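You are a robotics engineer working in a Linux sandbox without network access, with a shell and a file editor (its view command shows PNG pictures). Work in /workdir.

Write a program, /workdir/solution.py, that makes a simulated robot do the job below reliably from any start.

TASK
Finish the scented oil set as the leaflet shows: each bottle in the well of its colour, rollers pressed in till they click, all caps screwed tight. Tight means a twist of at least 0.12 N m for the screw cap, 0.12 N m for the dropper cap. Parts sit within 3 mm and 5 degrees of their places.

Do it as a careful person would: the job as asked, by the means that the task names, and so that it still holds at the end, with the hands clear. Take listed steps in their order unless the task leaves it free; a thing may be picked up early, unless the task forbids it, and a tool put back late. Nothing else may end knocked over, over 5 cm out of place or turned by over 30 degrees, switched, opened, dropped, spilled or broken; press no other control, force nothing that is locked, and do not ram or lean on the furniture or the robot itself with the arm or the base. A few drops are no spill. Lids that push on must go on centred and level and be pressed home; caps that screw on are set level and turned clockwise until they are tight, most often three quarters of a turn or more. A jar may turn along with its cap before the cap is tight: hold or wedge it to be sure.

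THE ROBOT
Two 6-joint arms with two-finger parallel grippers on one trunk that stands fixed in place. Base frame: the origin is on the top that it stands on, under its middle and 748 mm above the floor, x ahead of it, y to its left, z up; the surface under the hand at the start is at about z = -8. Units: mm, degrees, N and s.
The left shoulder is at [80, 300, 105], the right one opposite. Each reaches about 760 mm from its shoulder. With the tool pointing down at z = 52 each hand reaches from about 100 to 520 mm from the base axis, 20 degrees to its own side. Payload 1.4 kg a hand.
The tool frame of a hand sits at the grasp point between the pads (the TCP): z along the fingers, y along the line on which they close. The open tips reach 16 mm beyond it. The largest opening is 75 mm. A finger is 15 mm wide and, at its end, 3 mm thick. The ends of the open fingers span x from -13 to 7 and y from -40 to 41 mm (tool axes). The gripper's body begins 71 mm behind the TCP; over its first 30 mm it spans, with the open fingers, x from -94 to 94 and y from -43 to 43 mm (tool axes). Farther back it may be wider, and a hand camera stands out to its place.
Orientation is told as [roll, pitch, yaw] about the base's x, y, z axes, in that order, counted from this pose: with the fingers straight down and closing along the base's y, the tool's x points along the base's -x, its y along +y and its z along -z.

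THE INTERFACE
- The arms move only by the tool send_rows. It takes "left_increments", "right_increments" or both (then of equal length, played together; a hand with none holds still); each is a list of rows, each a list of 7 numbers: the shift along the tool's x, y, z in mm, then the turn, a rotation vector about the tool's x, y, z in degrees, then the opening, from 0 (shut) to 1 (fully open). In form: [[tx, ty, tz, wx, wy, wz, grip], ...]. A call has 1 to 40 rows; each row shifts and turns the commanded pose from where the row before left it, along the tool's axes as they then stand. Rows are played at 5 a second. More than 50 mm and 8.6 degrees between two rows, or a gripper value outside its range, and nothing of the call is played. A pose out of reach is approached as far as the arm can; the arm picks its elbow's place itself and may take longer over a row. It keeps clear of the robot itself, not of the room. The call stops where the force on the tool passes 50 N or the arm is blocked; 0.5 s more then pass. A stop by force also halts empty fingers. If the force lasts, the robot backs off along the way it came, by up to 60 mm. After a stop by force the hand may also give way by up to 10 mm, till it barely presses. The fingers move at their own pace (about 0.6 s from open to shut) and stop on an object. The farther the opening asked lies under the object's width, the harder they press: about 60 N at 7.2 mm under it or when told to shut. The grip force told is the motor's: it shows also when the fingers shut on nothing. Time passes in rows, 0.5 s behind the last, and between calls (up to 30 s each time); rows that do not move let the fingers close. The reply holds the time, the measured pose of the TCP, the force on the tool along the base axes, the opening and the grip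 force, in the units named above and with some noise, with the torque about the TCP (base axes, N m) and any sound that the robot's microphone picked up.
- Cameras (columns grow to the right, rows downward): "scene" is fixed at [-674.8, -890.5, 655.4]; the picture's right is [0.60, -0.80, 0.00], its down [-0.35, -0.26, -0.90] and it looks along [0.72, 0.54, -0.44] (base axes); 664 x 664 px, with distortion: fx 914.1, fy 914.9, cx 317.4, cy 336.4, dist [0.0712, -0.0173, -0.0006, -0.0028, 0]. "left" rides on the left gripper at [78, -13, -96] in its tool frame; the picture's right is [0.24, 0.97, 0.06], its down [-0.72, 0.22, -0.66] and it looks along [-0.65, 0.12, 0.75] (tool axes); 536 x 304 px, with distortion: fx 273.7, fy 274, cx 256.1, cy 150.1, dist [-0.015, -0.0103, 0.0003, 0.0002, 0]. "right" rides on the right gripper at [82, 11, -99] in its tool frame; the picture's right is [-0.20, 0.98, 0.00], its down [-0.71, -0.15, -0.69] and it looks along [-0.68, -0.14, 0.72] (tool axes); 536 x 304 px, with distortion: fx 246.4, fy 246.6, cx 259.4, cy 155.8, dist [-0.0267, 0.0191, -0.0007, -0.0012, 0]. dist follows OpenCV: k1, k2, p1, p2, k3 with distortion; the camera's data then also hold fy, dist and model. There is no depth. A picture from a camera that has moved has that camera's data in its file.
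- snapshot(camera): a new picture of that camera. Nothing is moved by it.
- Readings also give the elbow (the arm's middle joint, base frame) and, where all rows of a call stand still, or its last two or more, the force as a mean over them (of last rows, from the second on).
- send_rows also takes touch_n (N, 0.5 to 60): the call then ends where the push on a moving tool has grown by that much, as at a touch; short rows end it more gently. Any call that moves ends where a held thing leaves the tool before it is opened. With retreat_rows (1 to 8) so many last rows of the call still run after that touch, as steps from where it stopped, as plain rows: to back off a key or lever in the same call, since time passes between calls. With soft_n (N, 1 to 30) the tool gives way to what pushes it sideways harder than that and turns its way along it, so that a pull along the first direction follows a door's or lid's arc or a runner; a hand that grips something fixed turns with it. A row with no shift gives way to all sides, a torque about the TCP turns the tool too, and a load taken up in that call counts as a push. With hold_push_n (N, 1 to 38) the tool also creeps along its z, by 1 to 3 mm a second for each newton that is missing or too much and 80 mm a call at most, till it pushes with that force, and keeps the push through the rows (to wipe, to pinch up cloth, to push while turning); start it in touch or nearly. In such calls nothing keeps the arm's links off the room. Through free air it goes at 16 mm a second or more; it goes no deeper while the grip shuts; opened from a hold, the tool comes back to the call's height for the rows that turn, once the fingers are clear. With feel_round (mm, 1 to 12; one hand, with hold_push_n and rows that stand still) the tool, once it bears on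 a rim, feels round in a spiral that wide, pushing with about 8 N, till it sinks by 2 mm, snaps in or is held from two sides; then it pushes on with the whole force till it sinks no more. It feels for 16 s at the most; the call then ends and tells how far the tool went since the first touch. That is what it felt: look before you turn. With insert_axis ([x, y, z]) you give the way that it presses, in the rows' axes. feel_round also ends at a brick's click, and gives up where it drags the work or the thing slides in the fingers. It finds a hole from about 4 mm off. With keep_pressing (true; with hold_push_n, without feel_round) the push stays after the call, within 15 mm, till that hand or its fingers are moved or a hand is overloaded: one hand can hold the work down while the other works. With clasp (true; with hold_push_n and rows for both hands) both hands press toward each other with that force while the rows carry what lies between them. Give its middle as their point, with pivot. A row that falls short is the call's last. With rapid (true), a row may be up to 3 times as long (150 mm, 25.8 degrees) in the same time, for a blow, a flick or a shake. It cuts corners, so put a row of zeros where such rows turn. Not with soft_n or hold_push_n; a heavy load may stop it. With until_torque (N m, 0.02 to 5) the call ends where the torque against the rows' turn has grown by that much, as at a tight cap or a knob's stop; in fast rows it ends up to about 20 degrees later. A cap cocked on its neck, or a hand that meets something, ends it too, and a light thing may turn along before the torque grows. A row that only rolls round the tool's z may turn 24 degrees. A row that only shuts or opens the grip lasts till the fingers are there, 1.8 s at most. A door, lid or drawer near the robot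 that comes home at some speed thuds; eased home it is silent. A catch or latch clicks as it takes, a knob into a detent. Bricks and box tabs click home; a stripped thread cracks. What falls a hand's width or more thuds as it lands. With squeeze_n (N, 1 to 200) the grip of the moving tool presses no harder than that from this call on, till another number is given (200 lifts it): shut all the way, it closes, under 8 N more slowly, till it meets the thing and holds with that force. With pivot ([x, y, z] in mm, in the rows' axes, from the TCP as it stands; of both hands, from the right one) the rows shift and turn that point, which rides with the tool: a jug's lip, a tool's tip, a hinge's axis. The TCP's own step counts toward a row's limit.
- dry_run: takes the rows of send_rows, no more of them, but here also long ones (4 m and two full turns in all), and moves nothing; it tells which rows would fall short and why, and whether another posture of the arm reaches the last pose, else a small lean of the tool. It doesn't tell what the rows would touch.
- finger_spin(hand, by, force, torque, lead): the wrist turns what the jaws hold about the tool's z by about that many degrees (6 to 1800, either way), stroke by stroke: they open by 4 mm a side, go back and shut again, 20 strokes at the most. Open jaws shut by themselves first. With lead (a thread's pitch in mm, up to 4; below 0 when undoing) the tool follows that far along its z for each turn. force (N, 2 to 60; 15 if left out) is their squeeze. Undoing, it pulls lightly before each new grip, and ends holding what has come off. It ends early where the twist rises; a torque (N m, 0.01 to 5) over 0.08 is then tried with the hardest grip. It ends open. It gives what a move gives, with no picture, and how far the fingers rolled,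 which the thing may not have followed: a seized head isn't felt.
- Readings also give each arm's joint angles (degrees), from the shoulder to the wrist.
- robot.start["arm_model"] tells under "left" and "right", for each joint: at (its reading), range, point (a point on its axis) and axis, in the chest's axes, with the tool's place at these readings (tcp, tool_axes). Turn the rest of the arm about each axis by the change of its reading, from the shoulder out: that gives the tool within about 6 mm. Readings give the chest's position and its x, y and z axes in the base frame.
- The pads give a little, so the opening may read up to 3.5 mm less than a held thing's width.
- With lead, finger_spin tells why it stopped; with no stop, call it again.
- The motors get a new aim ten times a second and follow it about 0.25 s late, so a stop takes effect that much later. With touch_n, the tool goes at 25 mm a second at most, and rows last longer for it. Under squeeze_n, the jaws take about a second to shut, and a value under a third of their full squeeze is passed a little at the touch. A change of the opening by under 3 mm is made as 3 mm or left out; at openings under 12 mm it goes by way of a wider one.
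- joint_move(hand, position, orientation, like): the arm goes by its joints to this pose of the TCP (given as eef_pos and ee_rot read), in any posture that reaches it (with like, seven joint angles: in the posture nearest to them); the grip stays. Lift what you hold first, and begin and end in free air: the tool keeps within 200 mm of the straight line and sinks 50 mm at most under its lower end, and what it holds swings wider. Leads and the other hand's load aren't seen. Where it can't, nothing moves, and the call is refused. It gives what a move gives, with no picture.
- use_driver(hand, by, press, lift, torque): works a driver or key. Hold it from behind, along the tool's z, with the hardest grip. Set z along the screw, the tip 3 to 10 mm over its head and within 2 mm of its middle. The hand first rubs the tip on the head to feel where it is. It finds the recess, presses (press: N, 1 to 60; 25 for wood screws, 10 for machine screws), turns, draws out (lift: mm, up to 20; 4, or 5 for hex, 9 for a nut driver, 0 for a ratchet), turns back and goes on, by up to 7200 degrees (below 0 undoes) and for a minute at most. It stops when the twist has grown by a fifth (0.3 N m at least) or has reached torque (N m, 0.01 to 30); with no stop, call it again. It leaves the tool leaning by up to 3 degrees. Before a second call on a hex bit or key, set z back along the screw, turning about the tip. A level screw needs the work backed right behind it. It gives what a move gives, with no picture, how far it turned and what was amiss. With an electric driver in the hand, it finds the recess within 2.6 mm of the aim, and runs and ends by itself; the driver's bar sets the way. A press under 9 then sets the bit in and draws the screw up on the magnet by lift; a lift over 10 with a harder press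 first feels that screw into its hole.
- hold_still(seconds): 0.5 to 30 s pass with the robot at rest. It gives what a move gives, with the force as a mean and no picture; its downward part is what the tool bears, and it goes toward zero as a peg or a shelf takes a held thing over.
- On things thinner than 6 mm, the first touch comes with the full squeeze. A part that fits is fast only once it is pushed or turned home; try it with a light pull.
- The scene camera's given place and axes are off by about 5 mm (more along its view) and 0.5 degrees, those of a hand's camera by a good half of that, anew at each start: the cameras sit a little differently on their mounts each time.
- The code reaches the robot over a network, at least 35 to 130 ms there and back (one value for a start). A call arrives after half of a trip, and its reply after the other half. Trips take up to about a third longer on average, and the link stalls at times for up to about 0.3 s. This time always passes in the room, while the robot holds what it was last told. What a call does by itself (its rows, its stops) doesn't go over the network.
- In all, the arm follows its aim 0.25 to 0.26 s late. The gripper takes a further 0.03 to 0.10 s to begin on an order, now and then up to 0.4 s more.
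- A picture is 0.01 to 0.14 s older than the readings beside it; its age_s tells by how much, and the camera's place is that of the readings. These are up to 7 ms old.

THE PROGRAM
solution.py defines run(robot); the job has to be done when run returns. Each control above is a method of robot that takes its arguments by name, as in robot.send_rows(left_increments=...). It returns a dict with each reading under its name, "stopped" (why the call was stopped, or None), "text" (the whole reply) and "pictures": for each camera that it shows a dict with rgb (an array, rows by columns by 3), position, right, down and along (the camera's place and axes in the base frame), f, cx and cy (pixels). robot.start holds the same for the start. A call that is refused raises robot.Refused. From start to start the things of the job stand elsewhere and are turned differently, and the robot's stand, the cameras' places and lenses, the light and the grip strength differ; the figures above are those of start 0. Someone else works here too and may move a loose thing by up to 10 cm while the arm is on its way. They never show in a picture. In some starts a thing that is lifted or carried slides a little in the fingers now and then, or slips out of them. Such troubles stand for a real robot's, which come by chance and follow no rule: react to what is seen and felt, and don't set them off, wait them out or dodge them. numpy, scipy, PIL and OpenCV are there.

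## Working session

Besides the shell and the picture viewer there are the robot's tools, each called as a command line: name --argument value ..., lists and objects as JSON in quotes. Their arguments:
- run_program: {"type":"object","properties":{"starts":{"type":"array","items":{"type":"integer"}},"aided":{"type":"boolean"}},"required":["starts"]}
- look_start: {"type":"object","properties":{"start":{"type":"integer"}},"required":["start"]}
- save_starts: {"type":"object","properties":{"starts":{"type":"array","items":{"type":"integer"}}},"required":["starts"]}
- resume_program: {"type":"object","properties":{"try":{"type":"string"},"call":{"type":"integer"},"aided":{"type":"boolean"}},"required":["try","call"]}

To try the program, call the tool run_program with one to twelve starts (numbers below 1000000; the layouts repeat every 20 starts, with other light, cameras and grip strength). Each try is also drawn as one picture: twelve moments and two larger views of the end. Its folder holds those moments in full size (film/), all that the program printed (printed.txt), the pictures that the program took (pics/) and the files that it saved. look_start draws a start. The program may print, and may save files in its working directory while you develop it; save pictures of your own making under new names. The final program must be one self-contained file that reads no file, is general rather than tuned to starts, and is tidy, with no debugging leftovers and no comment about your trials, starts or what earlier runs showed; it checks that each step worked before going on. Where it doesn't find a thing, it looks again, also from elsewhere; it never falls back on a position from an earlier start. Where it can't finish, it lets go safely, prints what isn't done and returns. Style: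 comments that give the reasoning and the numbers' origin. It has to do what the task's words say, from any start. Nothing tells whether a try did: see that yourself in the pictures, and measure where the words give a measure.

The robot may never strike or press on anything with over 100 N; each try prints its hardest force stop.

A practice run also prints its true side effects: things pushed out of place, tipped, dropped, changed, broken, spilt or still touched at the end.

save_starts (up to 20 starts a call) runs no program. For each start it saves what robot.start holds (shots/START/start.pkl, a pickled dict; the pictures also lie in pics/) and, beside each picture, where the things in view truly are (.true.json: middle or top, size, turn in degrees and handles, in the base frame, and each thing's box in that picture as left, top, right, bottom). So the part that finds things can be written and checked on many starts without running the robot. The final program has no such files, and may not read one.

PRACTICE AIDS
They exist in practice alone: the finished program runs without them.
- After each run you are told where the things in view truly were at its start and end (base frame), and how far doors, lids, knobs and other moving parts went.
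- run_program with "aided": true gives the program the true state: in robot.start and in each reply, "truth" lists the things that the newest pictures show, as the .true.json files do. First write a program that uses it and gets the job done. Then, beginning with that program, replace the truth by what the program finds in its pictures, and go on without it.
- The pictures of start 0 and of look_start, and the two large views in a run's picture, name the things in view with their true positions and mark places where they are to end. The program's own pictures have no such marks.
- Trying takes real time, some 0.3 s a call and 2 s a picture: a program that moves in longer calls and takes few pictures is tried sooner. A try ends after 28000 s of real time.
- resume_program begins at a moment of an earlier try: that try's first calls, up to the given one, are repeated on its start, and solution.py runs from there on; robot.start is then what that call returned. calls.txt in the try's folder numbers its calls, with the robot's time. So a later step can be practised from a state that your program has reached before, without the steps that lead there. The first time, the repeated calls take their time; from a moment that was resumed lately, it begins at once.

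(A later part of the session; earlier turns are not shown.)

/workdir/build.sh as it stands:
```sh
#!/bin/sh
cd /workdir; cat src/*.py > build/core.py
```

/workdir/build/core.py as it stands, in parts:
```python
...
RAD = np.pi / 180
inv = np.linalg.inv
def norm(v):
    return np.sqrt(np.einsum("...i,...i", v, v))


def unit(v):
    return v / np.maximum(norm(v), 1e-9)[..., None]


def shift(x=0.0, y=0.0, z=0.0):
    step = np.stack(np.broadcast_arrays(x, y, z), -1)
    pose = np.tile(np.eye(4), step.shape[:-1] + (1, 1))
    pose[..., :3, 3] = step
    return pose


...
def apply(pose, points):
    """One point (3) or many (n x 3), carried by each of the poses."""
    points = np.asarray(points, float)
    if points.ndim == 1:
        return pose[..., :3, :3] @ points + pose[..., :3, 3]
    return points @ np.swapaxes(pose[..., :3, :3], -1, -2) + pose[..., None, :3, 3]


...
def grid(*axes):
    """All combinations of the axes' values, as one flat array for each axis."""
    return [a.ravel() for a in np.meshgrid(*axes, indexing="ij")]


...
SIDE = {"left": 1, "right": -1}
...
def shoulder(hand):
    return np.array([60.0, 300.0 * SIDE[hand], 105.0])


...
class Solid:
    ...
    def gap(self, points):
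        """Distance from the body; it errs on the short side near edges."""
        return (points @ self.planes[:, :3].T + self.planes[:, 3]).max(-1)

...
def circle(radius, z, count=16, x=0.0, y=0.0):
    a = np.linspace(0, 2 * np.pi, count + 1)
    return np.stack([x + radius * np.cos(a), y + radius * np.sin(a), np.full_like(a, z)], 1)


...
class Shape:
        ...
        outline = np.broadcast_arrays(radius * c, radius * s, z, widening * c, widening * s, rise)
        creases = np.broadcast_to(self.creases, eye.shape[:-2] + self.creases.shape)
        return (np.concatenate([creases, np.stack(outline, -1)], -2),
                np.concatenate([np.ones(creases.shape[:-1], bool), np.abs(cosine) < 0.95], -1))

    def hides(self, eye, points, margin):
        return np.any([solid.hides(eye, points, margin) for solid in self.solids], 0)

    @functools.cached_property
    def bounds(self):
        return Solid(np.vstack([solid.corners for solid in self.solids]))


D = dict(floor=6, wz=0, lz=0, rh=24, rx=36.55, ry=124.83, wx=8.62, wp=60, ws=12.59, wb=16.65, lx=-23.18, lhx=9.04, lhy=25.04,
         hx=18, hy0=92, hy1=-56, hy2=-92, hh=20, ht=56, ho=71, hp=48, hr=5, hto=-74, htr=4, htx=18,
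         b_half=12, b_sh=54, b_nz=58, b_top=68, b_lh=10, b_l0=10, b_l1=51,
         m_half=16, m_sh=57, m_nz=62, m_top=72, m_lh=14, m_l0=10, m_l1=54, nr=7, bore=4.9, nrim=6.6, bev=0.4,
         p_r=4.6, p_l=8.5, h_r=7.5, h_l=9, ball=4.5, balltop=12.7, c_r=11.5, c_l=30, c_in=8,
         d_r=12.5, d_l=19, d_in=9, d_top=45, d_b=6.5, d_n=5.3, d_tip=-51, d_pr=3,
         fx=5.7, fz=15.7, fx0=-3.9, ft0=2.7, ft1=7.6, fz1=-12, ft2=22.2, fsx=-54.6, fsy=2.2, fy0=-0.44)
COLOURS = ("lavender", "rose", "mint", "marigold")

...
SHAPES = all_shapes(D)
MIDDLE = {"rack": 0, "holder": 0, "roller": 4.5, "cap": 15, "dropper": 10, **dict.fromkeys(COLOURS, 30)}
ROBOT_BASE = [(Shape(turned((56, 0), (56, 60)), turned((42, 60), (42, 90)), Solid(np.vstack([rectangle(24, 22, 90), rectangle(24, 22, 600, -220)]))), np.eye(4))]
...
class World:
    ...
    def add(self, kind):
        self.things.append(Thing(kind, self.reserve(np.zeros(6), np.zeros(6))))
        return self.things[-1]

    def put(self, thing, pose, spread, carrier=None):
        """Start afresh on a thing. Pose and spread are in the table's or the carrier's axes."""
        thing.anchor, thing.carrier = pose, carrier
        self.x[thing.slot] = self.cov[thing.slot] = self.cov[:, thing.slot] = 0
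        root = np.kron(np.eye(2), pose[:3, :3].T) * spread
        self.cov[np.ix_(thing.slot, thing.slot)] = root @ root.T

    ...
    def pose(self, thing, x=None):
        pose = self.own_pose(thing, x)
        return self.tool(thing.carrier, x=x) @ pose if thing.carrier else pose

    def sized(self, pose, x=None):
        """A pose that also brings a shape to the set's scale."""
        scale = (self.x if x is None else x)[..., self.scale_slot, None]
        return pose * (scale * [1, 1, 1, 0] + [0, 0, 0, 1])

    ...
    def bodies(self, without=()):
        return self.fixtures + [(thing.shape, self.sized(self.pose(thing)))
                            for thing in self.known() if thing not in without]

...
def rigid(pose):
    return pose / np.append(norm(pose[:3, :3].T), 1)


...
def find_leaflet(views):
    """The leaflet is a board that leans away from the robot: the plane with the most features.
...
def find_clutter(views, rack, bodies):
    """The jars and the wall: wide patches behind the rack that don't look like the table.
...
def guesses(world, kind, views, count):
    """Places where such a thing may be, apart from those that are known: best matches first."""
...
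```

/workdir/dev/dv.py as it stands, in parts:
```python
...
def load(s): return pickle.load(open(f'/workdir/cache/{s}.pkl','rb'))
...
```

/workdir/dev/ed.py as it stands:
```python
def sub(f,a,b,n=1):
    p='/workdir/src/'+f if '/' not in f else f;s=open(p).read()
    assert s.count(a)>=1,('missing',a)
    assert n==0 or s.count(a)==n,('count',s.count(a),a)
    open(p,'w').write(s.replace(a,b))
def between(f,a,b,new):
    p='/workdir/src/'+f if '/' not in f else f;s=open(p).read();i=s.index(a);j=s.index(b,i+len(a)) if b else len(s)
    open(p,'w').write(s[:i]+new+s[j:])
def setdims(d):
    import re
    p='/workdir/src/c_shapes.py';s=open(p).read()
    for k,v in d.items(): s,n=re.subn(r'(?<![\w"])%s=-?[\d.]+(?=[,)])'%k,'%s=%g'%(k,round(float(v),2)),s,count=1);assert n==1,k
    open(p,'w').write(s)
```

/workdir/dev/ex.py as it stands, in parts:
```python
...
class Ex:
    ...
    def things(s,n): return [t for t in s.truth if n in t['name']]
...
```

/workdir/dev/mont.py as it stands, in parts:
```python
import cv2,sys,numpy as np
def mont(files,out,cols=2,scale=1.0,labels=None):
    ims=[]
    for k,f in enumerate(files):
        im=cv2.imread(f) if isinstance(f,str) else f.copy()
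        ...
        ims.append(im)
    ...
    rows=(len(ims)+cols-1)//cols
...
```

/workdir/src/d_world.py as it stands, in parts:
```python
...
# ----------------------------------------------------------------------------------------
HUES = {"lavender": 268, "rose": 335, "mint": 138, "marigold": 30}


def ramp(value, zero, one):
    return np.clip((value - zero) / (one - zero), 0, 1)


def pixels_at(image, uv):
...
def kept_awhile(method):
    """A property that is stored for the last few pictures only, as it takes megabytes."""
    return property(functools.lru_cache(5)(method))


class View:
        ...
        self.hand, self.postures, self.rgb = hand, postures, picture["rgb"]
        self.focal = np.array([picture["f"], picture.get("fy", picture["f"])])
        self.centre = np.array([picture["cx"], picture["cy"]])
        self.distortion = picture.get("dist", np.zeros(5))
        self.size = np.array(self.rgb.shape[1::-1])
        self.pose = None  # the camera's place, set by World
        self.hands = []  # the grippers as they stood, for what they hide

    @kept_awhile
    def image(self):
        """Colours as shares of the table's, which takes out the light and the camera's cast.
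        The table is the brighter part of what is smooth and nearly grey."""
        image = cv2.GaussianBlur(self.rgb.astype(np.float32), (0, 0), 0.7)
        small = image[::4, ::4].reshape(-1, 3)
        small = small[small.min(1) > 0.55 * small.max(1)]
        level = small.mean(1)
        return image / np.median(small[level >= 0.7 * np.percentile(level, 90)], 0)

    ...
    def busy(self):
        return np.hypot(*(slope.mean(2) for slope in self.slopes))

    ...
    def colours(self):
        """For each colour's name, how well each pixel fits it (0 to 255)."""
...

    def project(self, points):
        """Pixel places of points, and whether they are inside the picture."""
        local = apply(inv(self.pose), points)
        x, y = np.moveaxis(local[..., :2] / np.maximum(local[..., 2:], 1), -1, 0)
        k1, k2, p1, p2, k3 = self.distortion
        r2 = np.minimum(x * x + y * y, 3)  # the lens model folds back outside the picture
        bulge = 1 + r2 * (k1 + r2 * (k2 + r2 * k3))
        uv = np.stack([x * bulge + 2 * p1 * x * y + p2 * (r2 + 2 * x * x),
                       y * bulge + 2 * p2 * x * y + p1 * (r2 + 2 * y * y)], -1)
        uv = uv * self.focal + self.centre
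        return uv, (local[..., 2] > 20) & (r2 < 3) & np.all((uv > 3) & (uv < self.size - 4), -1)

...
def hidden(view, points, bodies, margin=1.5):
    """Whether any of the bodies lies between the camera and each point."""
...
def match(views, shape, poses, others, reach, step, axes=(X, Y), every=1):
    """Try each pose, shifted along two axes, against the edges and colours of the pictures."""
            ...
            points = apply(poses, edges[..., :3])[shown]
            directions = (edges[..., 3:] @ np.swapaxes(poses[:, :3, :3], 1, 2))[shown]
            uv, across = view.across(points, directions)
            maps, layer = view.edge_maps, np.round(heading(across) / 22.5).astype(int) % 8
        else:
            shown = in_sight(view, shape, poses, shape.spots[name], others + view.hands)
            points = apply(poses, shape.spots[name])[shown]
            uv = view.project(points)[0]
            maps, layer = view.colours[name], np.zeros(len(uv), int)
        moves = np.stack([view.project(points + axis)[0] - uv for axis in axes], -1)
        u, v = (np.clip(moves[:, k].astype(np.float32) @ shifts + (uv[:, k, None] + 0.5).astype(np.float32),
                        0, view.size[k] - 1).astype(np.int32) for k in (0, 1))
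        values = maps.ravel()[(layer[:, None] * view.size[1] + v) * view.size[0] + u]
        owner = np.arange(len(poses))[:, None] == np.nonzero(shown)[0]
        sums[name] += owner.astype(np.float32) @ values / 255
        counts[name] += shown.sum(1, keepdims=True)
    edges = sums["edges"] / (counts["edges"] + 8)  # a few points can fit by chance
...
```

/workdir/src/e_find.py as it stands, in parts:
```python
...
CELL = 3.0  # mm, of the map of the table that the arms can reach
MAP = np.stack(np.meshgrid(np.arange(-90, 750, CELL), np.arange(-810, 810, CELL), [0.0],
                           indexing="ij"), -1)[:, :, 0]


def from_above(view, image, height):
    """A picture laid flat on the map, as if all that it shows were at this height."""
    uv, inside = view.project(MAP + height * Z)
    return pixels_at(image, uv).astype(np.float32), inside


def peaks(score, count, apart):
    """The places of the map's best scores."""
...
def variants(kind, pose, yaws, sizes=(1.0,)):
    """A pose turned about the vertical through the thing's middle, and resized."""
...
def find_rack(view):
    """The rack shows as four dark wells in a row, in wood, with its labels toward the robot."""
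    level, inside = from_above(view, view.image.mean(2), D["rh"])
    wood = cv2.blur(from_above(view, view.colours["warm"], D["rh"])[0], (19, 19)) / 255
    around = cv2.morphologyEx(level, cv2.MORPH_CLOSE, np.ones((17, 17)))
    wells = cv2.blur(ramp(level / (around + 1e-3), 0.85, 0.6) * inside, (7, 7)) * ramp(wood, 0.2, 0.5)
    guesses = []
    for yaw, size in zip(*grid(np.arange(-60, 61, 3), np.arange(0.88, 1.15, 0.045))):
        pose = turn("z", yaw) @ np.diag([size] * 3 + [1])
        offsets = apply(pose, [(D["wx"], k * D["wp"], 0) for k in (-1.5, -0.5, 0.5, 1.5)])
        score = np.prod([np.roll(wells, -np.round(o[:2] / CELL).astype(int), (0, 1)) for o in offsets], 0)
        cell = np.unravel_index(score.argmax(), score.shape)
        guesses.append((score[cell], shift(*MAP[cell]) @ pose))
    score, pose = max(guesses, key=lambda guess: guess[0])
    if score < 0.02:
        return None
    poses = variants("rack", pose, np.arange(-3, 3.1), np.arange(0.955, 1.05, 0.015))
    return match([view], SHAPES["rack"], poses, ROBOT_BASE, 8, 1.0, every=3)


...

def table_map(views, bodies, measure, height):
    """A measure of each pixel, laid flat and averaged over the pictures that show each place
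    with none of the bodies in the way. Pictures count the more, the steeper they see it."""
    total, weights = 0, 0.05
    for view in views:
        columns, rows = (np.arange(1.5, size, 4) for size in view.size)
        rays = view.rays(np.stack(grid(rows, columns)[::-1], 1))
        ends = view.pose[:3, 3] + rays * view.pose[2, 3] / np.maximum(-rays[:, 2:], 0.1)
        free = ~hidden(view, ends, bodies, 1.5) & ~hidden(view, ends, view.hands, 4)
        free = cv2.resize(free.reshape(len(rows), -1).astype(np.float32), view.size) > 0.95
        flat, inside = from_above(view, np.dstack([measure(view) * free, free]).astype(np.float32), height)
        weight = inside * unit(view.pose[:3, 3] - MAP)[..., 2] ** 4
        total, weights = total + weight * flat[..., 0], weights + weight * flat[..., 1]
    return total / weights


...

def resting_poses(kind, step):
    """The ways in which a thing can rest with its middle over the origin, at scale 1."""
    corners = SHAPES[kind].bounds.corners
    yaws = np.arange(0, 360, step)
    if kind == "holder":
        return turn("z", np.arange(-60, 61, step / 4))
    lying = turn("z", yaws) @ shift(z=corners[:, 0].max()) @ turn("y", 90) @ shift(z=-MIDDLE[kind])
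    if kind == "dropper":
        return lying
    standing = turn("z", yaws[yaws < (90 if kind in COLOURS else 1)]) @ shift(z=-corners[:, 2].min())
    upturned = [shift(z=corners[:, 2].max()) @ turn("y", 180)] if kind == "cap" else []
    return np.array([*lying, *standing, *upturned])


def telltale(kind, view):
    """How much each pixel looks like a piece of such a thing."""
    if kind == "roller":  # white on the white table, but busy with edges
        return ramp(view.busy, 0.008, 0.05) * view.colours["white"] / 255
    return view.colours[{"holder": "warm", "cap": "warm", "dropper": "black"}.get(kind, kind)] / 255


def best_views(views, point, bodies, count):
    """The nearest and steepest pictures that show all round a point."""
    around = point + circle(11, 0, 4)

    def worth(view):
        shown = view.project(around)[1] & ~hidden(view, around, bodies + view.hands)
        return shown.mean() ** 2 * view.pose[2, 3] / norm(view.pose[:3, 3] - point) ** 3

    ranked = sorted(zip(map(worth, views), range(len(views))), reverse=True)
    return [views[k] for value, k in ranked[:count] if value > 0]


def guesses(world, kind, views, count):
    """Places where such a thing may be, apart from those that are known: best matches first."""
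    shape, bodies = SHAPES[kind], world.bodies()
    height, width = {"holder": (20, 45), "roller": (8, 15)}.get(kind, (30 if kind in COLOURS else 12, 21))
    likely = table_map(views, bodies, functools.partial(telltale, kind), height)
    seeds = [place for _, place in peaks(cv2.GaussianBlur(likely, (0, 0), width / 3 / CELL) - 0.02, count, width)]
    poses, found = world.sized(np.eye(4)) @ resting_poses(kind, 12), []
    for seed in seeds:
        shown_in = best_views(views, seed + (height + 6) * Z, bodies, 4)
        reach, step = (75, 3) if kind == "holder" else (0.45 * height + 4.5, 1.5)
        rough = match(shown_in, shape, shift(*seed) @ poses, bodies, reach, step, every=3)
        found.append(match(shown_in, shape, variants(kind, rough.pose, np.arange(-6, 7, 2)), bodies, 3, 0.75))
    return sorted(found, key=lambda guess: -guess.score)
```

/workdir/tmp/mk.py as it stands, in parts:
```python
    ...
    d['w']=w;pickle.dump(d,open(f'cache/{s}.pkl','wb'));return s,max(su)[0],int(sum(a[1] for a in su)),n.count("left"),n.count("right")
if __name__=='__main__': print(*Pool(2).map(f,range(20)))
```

```bash
cd /workdir; python3 - <<'E'
import sys;sys.path.insert(0,'dev')
from dv import *
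from ed import *
dd=pickle.load(open('tmp/dims.pkl','rb'));setdims({k:v for k,v in dd.items() if v!=D[k]});setdims(dict(wz=0))
o=[]
for s in range(20):
    d=load(f't{s}');w=d['w'];b=[w.x[w.slots[h]['base']] for h in SIDE];zt=[t['foot_top_z'][0] for t in d['truth'] if t['kind']=='rose'][0]
    T=[t for t in w.things if t.kind in COLOURS+('cap',)];A=np.array([apply(w.sized(w.pose(t)),15*Z)[:2] for t in T]);B=np.array([t.truth['centre'][:2] for t in T])
    a=(A-A.mean(0))@[1,1j];bb=(B-B.mean(0))@[1,1j];k=np.vdot(a,bb)/np.vdot(a,a)
    o.append([b[0][4],b[1][4],b[0][3],b[1][3],b[0][2]+zt,b[1][2]+zt,(abs(k)-1)*100,np.angle(k)/RAD,np.abs(a*k/abs(k)-bb).max(),*(A-B).mean(0)])
np.set_printoptions(precision=1,linewidth=220);print(np.array(o).T)
E
./build.sh; cat > tmp/a.py <<'E'
import sys;sys.path.insert(0,'dev')
from dv import *
from multiprocessing import Pool
def f(s):
    d=load(s);w=d['w'];V=d['views']+d['close'];B=find_leaflet(V);w.fixtures=ROBOT_BASE+B;C=find_clutter(V,w.pose(w.things[0]),w.bodies());t0=time.time()
    at=lambda p:C[min(int((p[0]+90)/3),279),int(np.clip((p[1]+810)/3,0,539))]
    out=f"{s} jar {[int(at(t['centre'])) for t in d['truth'] if 'jar' in t['kind'] and abs(t['centre'][1])<750]} part {int(min(at(t['centre']) for t in d['truth'] if t['kind'] in SHAPES))}"
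    for kind,n in (('holder',1),*[(c,1) for c in COLOURS],('cap',3),('dropper',1),('roller',3)):
        G=guesses(w,kind,V,{'roller':16,'cap':8}.get(kind,4));out+=' '+kind[:3]+':';used=[];bad=0
        for g in G:
            c=apply(g.pose,MIDDLE[kind]*Z)
            if any(norm(c-u)<15 for u in used): continue
            ok=any(t['kind']==kind and norm(c[:2]-t['centre'][:2])<25 for t in d['truth']) or(kind=='holder' and not used)
            if ok and len(used)<n: w.put(w.add(kind),rigid(g.pose),[1,1,0,0,0,1]);used.append(c);out+='%2d,'%(100*g.score)
            elif not bad and kind!='holder': bad=1;out+='(%d)'%(100*g.score)
        out+='MISS'*(n-len(used))
    return out+' %ds'%(time.time()-t0)
if __name__=='__main__': print(*Pool(2).map(f,range(20)),sep='\n')
E
python3 tmp/mk.py >/dev/null; python3 tmp/a.py
```

```text
[[ -0.8  -0.9  -1.5  -0.7  -0.7  -0.7  -0.7  -0.4  -0.1  -1.7  -1.   -1.5  -0.1  -1.1  -0.7  -0.4  -0.8  -0.6  -0.8  -1.3]
 [ -0.5  -0.9  -1.   -1.6  -1.2  -0.8  -0.6  -1.2  -0.4  -1.6  -0.8  -1.5  -1.2  -0.5  -1.   -1.3  -1.1  -0.4  -0.6  -0.9]
 [ -0.3   0.    0.   -0.1  -0.1   0.1   0.7   0.1   0.1  -0.   -0.   -0.    0.    0.    0.1   0.2   0.    0.   -0.    0.3]
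 [ -0.    0.    0.2   0.1   0.1   0.1   0.3  -0.1   0.2   0.1   0.1   0.2   0.    0.1   0.    0.2  -0.3  -0.4   0.1  -0.1]
 [ -2.4  -4.9  -4.9  -3.2  -2.1   0.2   4.    0.6   0.3  -2.5  -1.5  -1.6   1.6  -8.1   0.8  -3.4  -0.6  -0.6  -1.2  -3. ]
 [ -3.3  -0.8  -3.2  -2.6   0.7  -0.2  -1.7   3.5  -3.6  -0.5   1.9   0.7  -2.5  -1.9  -0.4   1.3   0.3  -3.1   0.6  -1.6]
 [  0.1   0.1   0.3   0.    0.1   0.2  -0.2  -0.3   0.1   0.1  -0.2   0.1   0.2   0.    0.1  -0.2  -0.2   0.3  -0.1  -0.1]
 [ -0.6  -0.2  -1.6  -0.2   0.3   1.1   1.8  -1.1   2.   -0.8  -0.2   0.7   2.6  -0.6   0.4  -1.5   0.4   0.8  -0.8  -1.2]
 [  1.1   2.6   1.2   0.9   0.9   1.5   4.4   3.1   0.8   0.8   0.8   1.9   0.2   0.7   0.8   0.9   0.7   1.1   0.9   0.7]
 [-10.4  -3.4 -11.   -7.1  -5.2 -10.    9.2  -6.4  -4.6 -10.    1.5  -0.2   5.2 -12.5   4.3  -1.1  -1.8  -9.4   0.5  -6.2]
 [  1.3   0.9   6.3  -0.1   0.8  -2.5  -6.   -1.8 -14.    3.1   1.7  -5.9 -12.4   6.6  -1.9   7.3  -0.3  -2.    0.9   4.5]]
0 jar [-45, -45, -45] part 212 hol:12, lav:39,(5) ros:35, min:29,(7) mar:(25)MISS cap:36,(29)MISSMISS dro:(19)MISS rol:35,(31)29,23, 23s
1 jar [-45, -45, -45] part 228 hol:56, lav:44,(6) ros:29, min:41, mar:(18)MISS cap:55,(21)MISSMISS dro:(15)MISS rol:33,31,(30)28, 23s
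2 jar [-45, -45] part 144 hol:63, lav:30,(6) ros:37,(23) min:30,(5) mar:(15)MISS cap:50,49,40,(25) dro:(11)MISS rol:31,(27)27,MISS 24s
3 jar [-45, -45] part 189 hol:54, lav:43,(10) ros:42,(18) min:32,(5) mar:(21)MISS cap:46,43,42,(17) dro:(12)MISS rol:31,30,30,(28) 24s
4 jar [-45, -45, -45] part 159 hol:53, lav:43,(13) ros:45,(14) min:36,(7) mar:(17)MISS cap:(22)MISSMISSMISS dro:(17)MISS rol:37,28,(27)22, 24s
5 jar [-45, -45, -45] part 204 hol:71, lav:34,(6) ros:34,(3) min:28, mar:51,(9) cap:40,33,(16)MISS dro:48,(8) rol:37,36,29,(28) 24s
6 jar [-45, -45] part 348 hol:62, lav:47,(11) ros:35,(9) min:27,(9) mar:51,(11) cap:41,35,31,(20) dro:(12)MISS rol:(32)31,24,MISS 21s
7 jar [-45, -45, -45] part 145 hol:58, lav:25,(8) ros:27, min:30,(8) mar:(14)MISS cap:42,31,31,(26) dro:(20)MISS rol:(31)29,26,25, 21s
8 jar [-45, -45, -9] part 121 hol:55, lav:38,(5) ros:38, min:25,(4) mar:(14)MISS cap:(25)23,MISSMISS dro:(13)MISS rol:33,(32)32,29, 21s
9 jar [-45, -45] part -40 hol:69, lav:30,(10) ros:46,(5) min:33, mar:55,(11) cap:60,48,45,(17) dro:(13)MISS rol:33,(33)29,25, 20s
10 jar [-36, -45, -45] part 159 hol:61, lav:35,(4) ros:33,(9) min:41, mar:52,(16) cap:46,44,43,(17) dro:(15)MISS rol:39,(30)27,26, 21s
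11 jar [-45, -45, -45] part 206 hol:57, lav:36,(10) ros:46,(8) min:36, mar:(18)MISS cap:48,29,(22)MISS dro:(16)MISS rol:36,31,29,(24) 21s
12 jar [-45, -45] part 183 hol:43, lav:(36)MISS ros:(44)MISS min:44,(5) mar:(26)MISS cap:43,38,(33)16, dro:(13)MISS rol:(29)26,MISSMISS 21s
13 jar [-45, -45, -45] part -36 hol:59, lav:43,(6) ros:39,(7) min:26, mar:(15)MISS cap:60,56,47,(21) dro:(14)MISS rol:32,29,(28)22, 21s
14 jar [-45, -45, -45] part 180 hol:59, lav:40,(5) ros:46, min:36,(4) mar:(12)MISS cap:50,49,(20)MISS dro:(13)MISS rol:(31)30,28,25, 21s
15 jar [-45, -45, -45] part 136 hol:61, lav:37,(5) ros:40, min:34, mar:(16)MISS cap:(29)MISSMISSMISS dro:(18)MISS rol:34,33,31,(28) 20s
16 jar [-45, -45, -45] part 192 hol:59, lav:47,(8) ros:42,(15) min:32,(5) mar:(15)MISS cap:50,44,34,(20) dro:(15)MISS rol:30,30,(29)25, 21s
17 jar [-45, -45] part 174 hol:65, lav:42,(10) ros:43, min:37,(5) mar:(16)MISS cap:46,38,(19)MISS dro:(18)MISS rol:34,32,30,(25) 21s
18 jar [-45, -45] part 264 hol:70, lav:38,(8) ros:42,(14) min:26, mar:51,(9) cap:54,49,46,(18) dro:48,(10) rol:32,32,30,(26) 21s
19 jar [-45, -45, -45] part 243 hol:55, lav:42,(3) ros:35, min:43,(5) mar:(13)MISS cap:(23)MISSMISSMISS dro:(16)MISS rol:29,27,27,(25) 20s
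```

```bash
cd /workdir; python3 - <<'E'
import sys;sys.path.insert(0,'dev')
from ed import *
between('d_world.py','HUES = {','def ramp','''# Colours: hue with its leeway in degrees, then saturation and brightness (the table's is 1),
# each as the value that doesn't fit at all and the value that fits fully.
TINTS = {"dark": (0, 180, (-1, 0), (0.65, 0.42)), "black": (0, 180, (0.5, 0.3), (0.6, 0.45)),
         "white": (0, 180, (0.28, 0.16), (0.45, 0.65)), "warm": (35, 28, (0.2, 0.35), (0.2, 0.35)),
         "lavender": (268, 17, (0.12, 0.27), (0.25, 0.4)), "rose": (335, 17, (0.12, 0.27), (0.25, 0.4)),
         "mint": (138, 30, (0.12, 0.27), (0.25, 0.4)), "marigold": (30, 17, (0.12, 0.27), (0.25, 0.4))}


''')
between('d_world.py','    @kept_awhile\n    def colours','    def project','''    @functools.cached_property
    def tints(self):
        return cv2.cvtColor(cv2.convertScaleAbs(self.image, alpha=160), cv2.COLOR_RGB2HSV_FULL)

    def colour(self, name):
        """How well each pixel fits a colour (0 to 255)."""
        hue, leeway, saturation, brightness = TINTS[name]
        levels = np.arange(256)
        fits = np.dstack([ramp(np.abs((levels * 360 / 256 - hue + 180) % 360 - 180), leeway + 15, leeway),
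                          ramp(levels / 255, *saturation), 255 * ramp(levels / 160, *brightness)])
        return functools.reduce(np.multiply, cv2.split(cv2.LUT(self.tints, fits.astype(np.float32))))

''')
sub('d_world.py','    @kept_awhile\n    def edge_maps','    @functools.cached_property\n    def edge_maps')
sub('d_world.py','lru_cache(5)','lru_cache(2)')
sub('d_world.py','view.colours[name]','view.colour(name)')
sub('d_world.py','return np.hypot(*(slope.mean(2) for slope in self.slopes))','return cv2.magnitude(*(cv2.cvtColor(slope, cv2.COLOR_RGB2GRAY) for slope in self.slopes))')
sub('e_find.py','view.colours["warm"]','view.colour("warm")')
between('e_find.py','def table_map','def resting_poses','''def table_maps(views, bodies, kinds):
    """How much each place looks like each kind of thing, on average over the pictures that
    show it with none of the bodies in the way. The steeper a picture sees it, the more it counts."""
    sums = np.zeros((len(kinds), *MAP.shape[:2], 2), np.float32)
    for view in views:
        columns, rows = (np.arange(1.5, size, 4) for size in view.size)
        rays = view.rays(np.stack(grid(rows, columns)[::-1], 1))
        ends = view.pose[:3, 3] + rays * view.pose[2, 3] / np.maximum(-rays[:, 2:], 0.1)
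        free = ~hidden(view, ends, bodies, 1.5) & ~hidden(view, ends, view.hands, 4)
        free = cv2.resize(free.reshape(len(rows), -1).astype(np.float32), view.size) > 0.95
        steep = unit(view.pose[:3, 3] - MAP)[..., 2:] ** 4
        places = {height: view.project(MAP + height * Z) for height in {LOOKS[kind][1] for kind in kinds}}
        for total, kind in zip(sums, kinds):
            uv, inside = places[LOOKS[kind][1]]
            both = np.dstack([telltale(kind, view) * free, free]).astype(np.float32)
            total += steep * inside[..., None] * pixels_at(both, uv)
    return dict(zip(kinds, sums[..., 0] / (sums[..., 1] + 0.05)))


def telltale(kind, view):
    fit = view.colour(LOOKS[kind][0]) / 255
    if kind == "table":
        return ndimage.binary_erosion((fit > 0.5) & (view.busy < 0.02), iterations=2, border_value=1)
    return fit * ramp(view.busy, 0.008, 0.05) if kind == "roller" else fit  # white on white


def find_table(views, rack, bodies):
    """Each place's distance from the end of the table's free part: from jars, wall and floor,
    which are wide patches that don't look like the table."""
    bare = table_maps(views, [], ["table"])["table"] > 0.3
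    for shape, pose in bodies:
        bare |= shape.solids[0].gap(apply(inv(pose), MAP + Z)) < 15
    for hand in SIDE:
        bare |= norm((MAP - shoulder(hand))[..., :2]) < 125  # the arm can't see its own foot
    inside = ndimage.distance_transform_edt(ndimage.distance_transform_edt(~bare, CELL) < 38, CELL) > 45
    pieces = ndimage.label(inside)[0]
    inside = pieces == on_map(pieces, rack[:3, 3])
    return ndimage.distance_transform_edt(inside, CELL) - ndimage.distance_transform_edt(~inside, CELL) - 10


''')
between('e_find.py','def telltale(kind, view):\n    """How much each pixel','def best_views','')
between('e_find.py','def guesses','','''def guesses(world, kind, views, likely, count):
    """Where such a thing may be, apart from those that are known: the best guesses first."""
    shape, bodies, (_, height, width) = SHAPES[kind], world.bodies(), LOOKS[kind]
    spot, around = (cv2.GaussianBlur(likely, (0, 0), share * width / CELL) for share in (0.33, 0.9))
    poses, found = world.sized(np.eye(4)) @ resting_poses(kind, 12), []
    for strength, seed in peaks((spot - around - 0.01) * (world.table > 0), count, width):
        shown_in = best_views(views, seed + (height + 6) * Z, bodies, 4)
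        reach, step = (75, 3) if kind == "holder" else (0.45 * height + 4.5, 1.5)
        rough = match(shown_in, shape, shift(*seed) @ poses, bodies, reach, step, every=3)
        fine = match(shown_in, shape, variants(kind, rough.pose, np.arange(-6, 7, 2)), bodies, 3, 0.75)
        found.append(fine._replace(score=fine.score * np.sqrt(strength)))
    return sorted(found, key=lambda guess: -guess.score)


''')
sub('e_find.py','def from_above','''# How things show on the map: their colour, its height over the table and its width.
LOOKS = {"table": ("white", 0, 0), "holder": ("warm", 16, 45), "roller": ("white", 8, 15),
         "cap": ("warm", 12, 21), "dropper": ("black", 12, 21), **{name: (name, 30, 24) for name in COLOURS}}


def on_map(values, points):
    cells = np.round((points - MAP[0, 0])[..., :2] / CELL).astype(int)
    return values[tuple(np.moveaxis(np.clip(cells, 0, np.subtract(values.shape, 1)), -1, 0))]


def from_above''')
sub('e_find.py','[:, :, 0]\n\n\n# How','[:, :, 0]\n# How')
f='/workdir/tmp/a.py'
sub(f,'C=find_clutter(','C=w.table=find_table(')
sub(f,"        G=guesses(w,kind,V,{'roller':16,'cap':8}.get(kind,4))","        if kind in('holder','lavender','roller'): M=table_maps(V,w.bodies(),[*COLOURS,'cap','dropper'] if kind=='lavender' else [kind])\n        G=guesses(w,kind,V,M[kind],{'roller':12,'cap':8,'dropper':8,'marigold':7}.get(kind,3))")
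E
./build.sh; python3 tmp/a.py
```

```text
0 jar [-59, -68, -68] part -25 hol:37, lav:24, ros:16, min:11, mar:33,(5) cap:36,32,27,(5) dro:31,(12) rol:19,(18)14,MISS 10s
1 jar [-67, -67, -61] part -34 hol:37, lav:27, ros:15, min:18, mar:27,(8) cap:40,34,29,(9) dro:33,(15) rol:19,(18)17,MISS 9s
2 jar [-51, -56] part 2 hol:44, lav:17, ros:14, min:12, mar:31,(7) cap:38,37,26,(8) dro:27,(15) rol:(18)18,17,MISS 8s
3 jar [-66, -28] part -28 hol:31, lav:25,(3) ros:30,(1) min:14, mar:29,(6) cap:33,31,(11)MISS dro:(19)13, rol:(20)19,17,MISS 10s
4 jar [-65, -69, -63] part 14 hol:37, lav:29,(0) ros:28,(2) min:12, mar:34,(8) cap:43,34,26,(4) dro:34,(15) rol:24,(19)16,12, 9s
5 jar [-64, -59, 6] part 201 hol:49, lav:19,(2) ros:22,(0) min: 8, mar:33,(7) cap:29,24,23,(6) dro:35,(15) rol:24,24,20,(16) 9s
6 jar [-50, -58] part 345 hol:43, lav:26,(0) ros:20,(7) min: 9,(3) mar:32,(9) cap:31,24,23,(12) dro:26,(12) rol:20,(18)17,MISS 10s
7 jar [-68, -62, -52] part 45 hol: 9, lav:12, ros:12, min:15, mar:28,(13) cap:26,23,23,(13) dro:30,(12) rol:(19)17,16,13, 9s
8 jar [-49, -51, 80] part -3 hol:38, lav:22,(1) ros:20,(0) min:10, mar:34,(6) cap:35,18,(10)MISS dro:35,(15) rol:22,21,19,(16) 10s
9 jar [-64, -68] part -34 hol:26, lav:18, ros:24,(0) min:16, mar:35,(9) cap:44,36,32,(12) dro:(13)MISS rol:20,(17)17,14, 9s
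10 jar [26, -67, -70] part 203 hol:40, lav:14,(1) ros:12,(0) min:19, mar:37,(9) cap:35,33,31,(9) dro:29,(13) rol:26,18,(17)17, 10s
11 jar [-31, -54, 76] part -31 hol:42, lav:18,(2) ros:23,(4) min:17, mar:35,(5) cap:35,29,16,(12) dro:33,(9) rol:24,17,(14)MISS 10s
12 jar [-56, -49] part -34 hol:11, lav:(25)MISS ros:(32)MISS min:25, mar:37,(16) cap:27,(17)14,MISS dro:(12)MISS rol:(15)14,MISSMISS 10s
13 jar [-65, -61, -54] part -34 hol:40, lav:23, ros:16, min:10, mar:32,(7) cap:43,34,(10)MISS dro:30,(18) rol:19,18,(16)15, 10s
14 jar [-68, -63, -13] part 59 hol: 8, lav:19,(1) ros:30, min:18, mar:34,(7) cap:37,36,28,(12) dro:36,(15) rol:19,(18)18,15, 10s
15 jar [-54, -58, -37] part 27 hol:42, lav:21,(3) ros:23,(0) min:16, mar:37,(8) cap:39,23,18,(12) dro:35,(9) rol:22,22,20,(18) 11s
16 jar [-70, -68, -65] part 44 hol: 6, lav:31, ros:26, min:15, mar:31,(10) cap:37,33,25,(9) dro:36,(13) rol:19,18,(17)15, 10s
17 jar [-51, -34] part 29 hol:41, lav:29, ros:27, min:15, mar:32,(9) cap:35,33,25,(12) dro:36,(12) rol:20,19,19,(14) 10s
18 jar [-66, -61] part 75 hol:48, lav:23, ros:29,(0) min: 9, mar:32,(5) cap:40,35,31,(9) dro:34,(14) rol:21,20,20,(14) 10s
19 jar [-59, -61, 26] part 58 hol:39, lav:24,(0) ros:12, min:24, mar:27,(9) cap:30,26,23,(6) dro:32,(14) rol:23,19,(18)18, 10s
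```

```bash
cd /workdir; python3 - <<'E'
import sys;sys.path.insert(0,'dev')
from ed import *
between('e_find.py','def find_table','    inside = ndimage.dist','''def free_table(plain, rack, bodies):
    """Each place's distance from the end of the table's free part: from jars, wall and floor,
    which are wide patches that don't look plain and aren't explained by known bodies."""
    bare = plain > 0.45
    for shape, pose in bodies:
        bare |= shape.solids[0].gap(apply(inv(pose), MAP + Z)) < 25
    local = apply(inv(rack), MAP)
    bare |= (np.abs(local[..., 0]) < 140) & (np.abs(local[..., 1] + 110) < 290)  # round rack and holder
    for hand in SIDE:
        bare |= norm((MAP - shoulder(hand))[..., :2]) < 125  # the arm can't see its own foot
''')
sub('e_find.py','CELL) < 38, CELL) > 45','CELL) < 36, CELL) > 43')
sub('e_find.py','(world.table > 0)','(world.table > -45)')
f='/workdir/tmp/a.py'
sub(f,'find_table(V,',"free_table(table_maps(V,[],['table'])['table'],")
sub(f,"    return out+' %ds'%(time.time()-t0)","""    im=cv2.applyColorMap(np.clip(cv2.GaussianBlur(M['roller'],(0,0),1.2)*600,0,255).astype(np.uint8),cv2.COLORMAP_INFERNO);im[C<-45]//=3;im=im[::-1,::-1].copy()
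    for t in d['truth']:
        if t['kind']=='roller': cv2.circle(im,mp(t['centre']),10,(0,255,0))
    return out,im[50:,100:-70]""")
sub(f,"print(*Pool(2).map(f,range(20)),sep='\\n')","o=Pool(2).map(f,range(20));print(*[a[0] for a in o],sep='\\n');mont([o[k][1] for k in (0,1,2,3,4,6,7,11,12)],'tmp/m.png',3,1.3)")
sub(f,"<25 for t","<32 for t")
E
./build.sh; python3 tmp/a.py | sed 's/lav:.*mar:/mar:/'
```

```text
0 jar [-67, -55, -73] part 171 hol:37, mar:33,(5) cap:36,32,27,(7) dro:31,(12) rol:19,(18)18,14,
1 jar [-67, -71, -64] part 222 hol:40, mar:27,(8) cap:40,34,29,(11) dro:33,(15) rol:19,(18)17,15,
2 jar [-55, -59] part 139 hol:44, mar:31,(7) cap:38,37,26,(9) dro:27,(15) rol:(18)18,17,MISS
3 jar [-69, -71] part 194 hol:35, mar:29,(6) cap:35,33,31,(11) dro:35,(19) rol:19,17,17,(16)
4 jar [-67, -71, -63] part 155 hol:37, mar:34,(8) cap:43,34,26,(10) dro:34,(15) rol:24,(19)16,12,
5 jar [-68, -61, -25] part 200 hol:49, mar:33,(6) cap:29,24,23,(9) dro:35,(15) rol:24,24,20,(16)
6 jar [-54, -61] part 339 hol:43, mar:32,(16) cap:31,24,23,(13) dro:26,(12) rol:20,(18)17,MISS
7 jar [-70, -65, -62] part 140 hol:41, mar:28,(5) cap:32,23,23,(6) dro:30,(13) rol:(19)17,16,13,
8 jar [-49, -53, 74] part 117 hol:38, mar:34,(6) cap:35,18,16,(13) dro:35,(15) rol:22,21,19,(18)
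9 jar [-67, -70] part 157 hol:44, mar:35,(10) cap:44,36,32,(8) dro:25,(13) rol:20,(19)16,14,
10 jar [-5, -67, -73] part 203 hol:40, mar:37,(9) cap:35,33,31,(7) dro:29,(13) rol:26,18,(17)17,
11 jar [-56, -57, 57] part 203 hol:42, mar:35,(10) cap:35,29,16,(12) dro:33,(11) rol:24,20,17,(14)
12 jar [-72, -53] part 170 hol:30, mar:37,(15) cap:32,27,14,(11) dro:24,(12) rol:(17)14,12,MISS
13 jar [-67, -65, -54] part 187 hol:41, mar:32,(9) cap:43,41,34,(10) dro:30,(11) rol:19,18,(16)15,
14 jar [-70, -65, -16] part 167 hol:41, mar:32,(7) cap:37,36,28,(11) dro:36,(15) rol:19,18,(17)15,
15 jar [-56, -61, -47] part 132 hol:43, mar:37,(8) cap:39,23,18,(14) dro:35,(12) rol:22,22,20,(16)
16 jar [-73, -76, -69] part 189 hol:41, mar:31,(10) cap:37,33,25,(9) dro:36,(13) rol:19,18,(17)15,
17 jar [-54, -44] part 167 hol:41, mar:32,(9) cap:35,33,25,(12) dro:36,(12) rol:20,19,19,(14)
18 jar [-68, -65] part 201 hol:48, mar:32,(11) cap:40,35,31,(11) dro:34,(14) rol:21,20,20,(14)
19 jar [-61, -62, -39] part 240 hol:39, mar:(9)MISS cap:30,26,23,(14) dro:32,(14) rol:23,19,(18)18,
```

View /workdir/tmp/m.png

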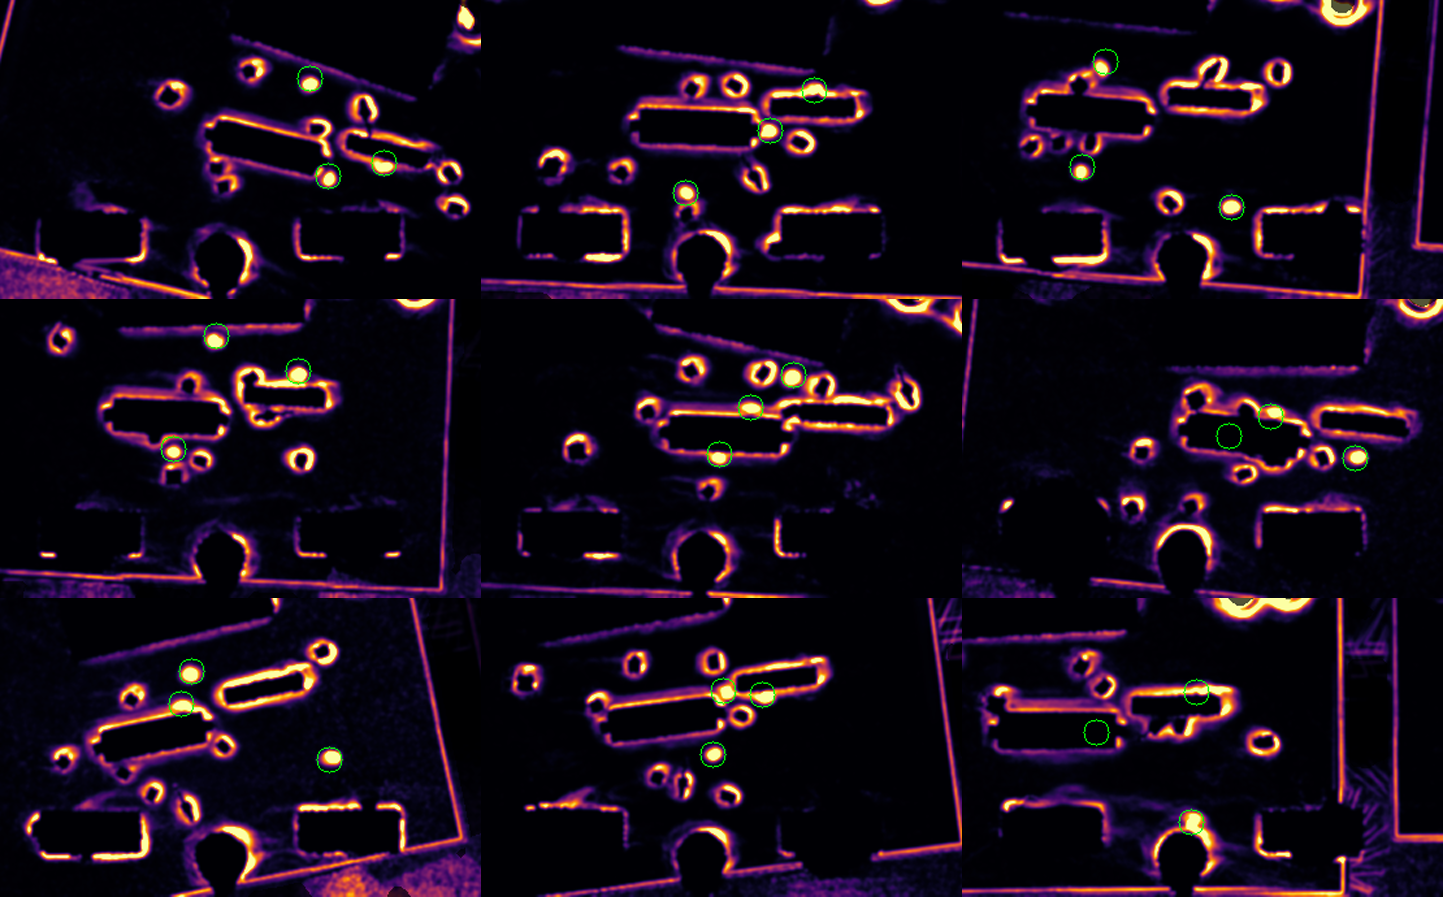

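```bash
cd /workdir; ls; ls src dev tmp runs; cat build.sh; cat solution.py; wc -l src/*.py dev/*.py
```

```text
build
build.sh
cache
dev
pics
runs
shots
solution.py
src
start0
tmp
dev:
__pycache__
dv.py
ed.py
ex.py
ident.py
kin.py
mont.py
rec.py
sfm.py

runs:
002_start1
003_start10
004_start10
004_start3
004_start9
005_start10
006_start10
008_start10
009_start16
009_start30
010_start0
011_start0
011_start1
011_start2
011_start3
011_start4
011_start5
011_start6
011_start7
011_start8
011_start9
012_start10
012_start11
012_start12
012_start13
012_start14
012_start15
012_start16
012_start17
012_start18
012_start19
012_start2
012_start6

src:
a_head.py
b_arm.py
c_shapes.py
d_world.py
e_find.py
f_rig.py
g_survey.py

tmp:
a.py
am.py
b.py
dims.pkl
fd.py
ff.py
fing.py
kp.py
m.png
mk.py
mk2.py
ortho.py
p.py
sheet.py
sheet0.png
sheet1.png
sheet2.png
sheet3.png
sheet4.png
sv.py
t1.py
v.py
#!/bin/sh
cd /workdir; cat src/*.py > build/core.py
import sys;sys.path[:0]=['/workdir/build','/workdir/dev']
from rec import *
from core import *
def run(robot):
    t=time.time();r=Rec(robot);rig=Rig(r);calibrate(rig);print(round(time.time()-t),round(r.wait),r.n,round(rig.world.scale,3))
   85 src/a_head.py
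  178 src/b_arm.py
  223 src/c_shapes.py
  418 src/d_world.py
  184 src/e_find.py
  178 src/f_rig.py
   82 src/g_survey.py
   89 dev/dv.py
   13 dev/ed.py
   43 dev/ex.py
   46 dev/ident.py
   45 dev/kin.py
   16 dev/mont.py
   50 dev/rec.py
   72 dev/sfm.py
 1722 total
```

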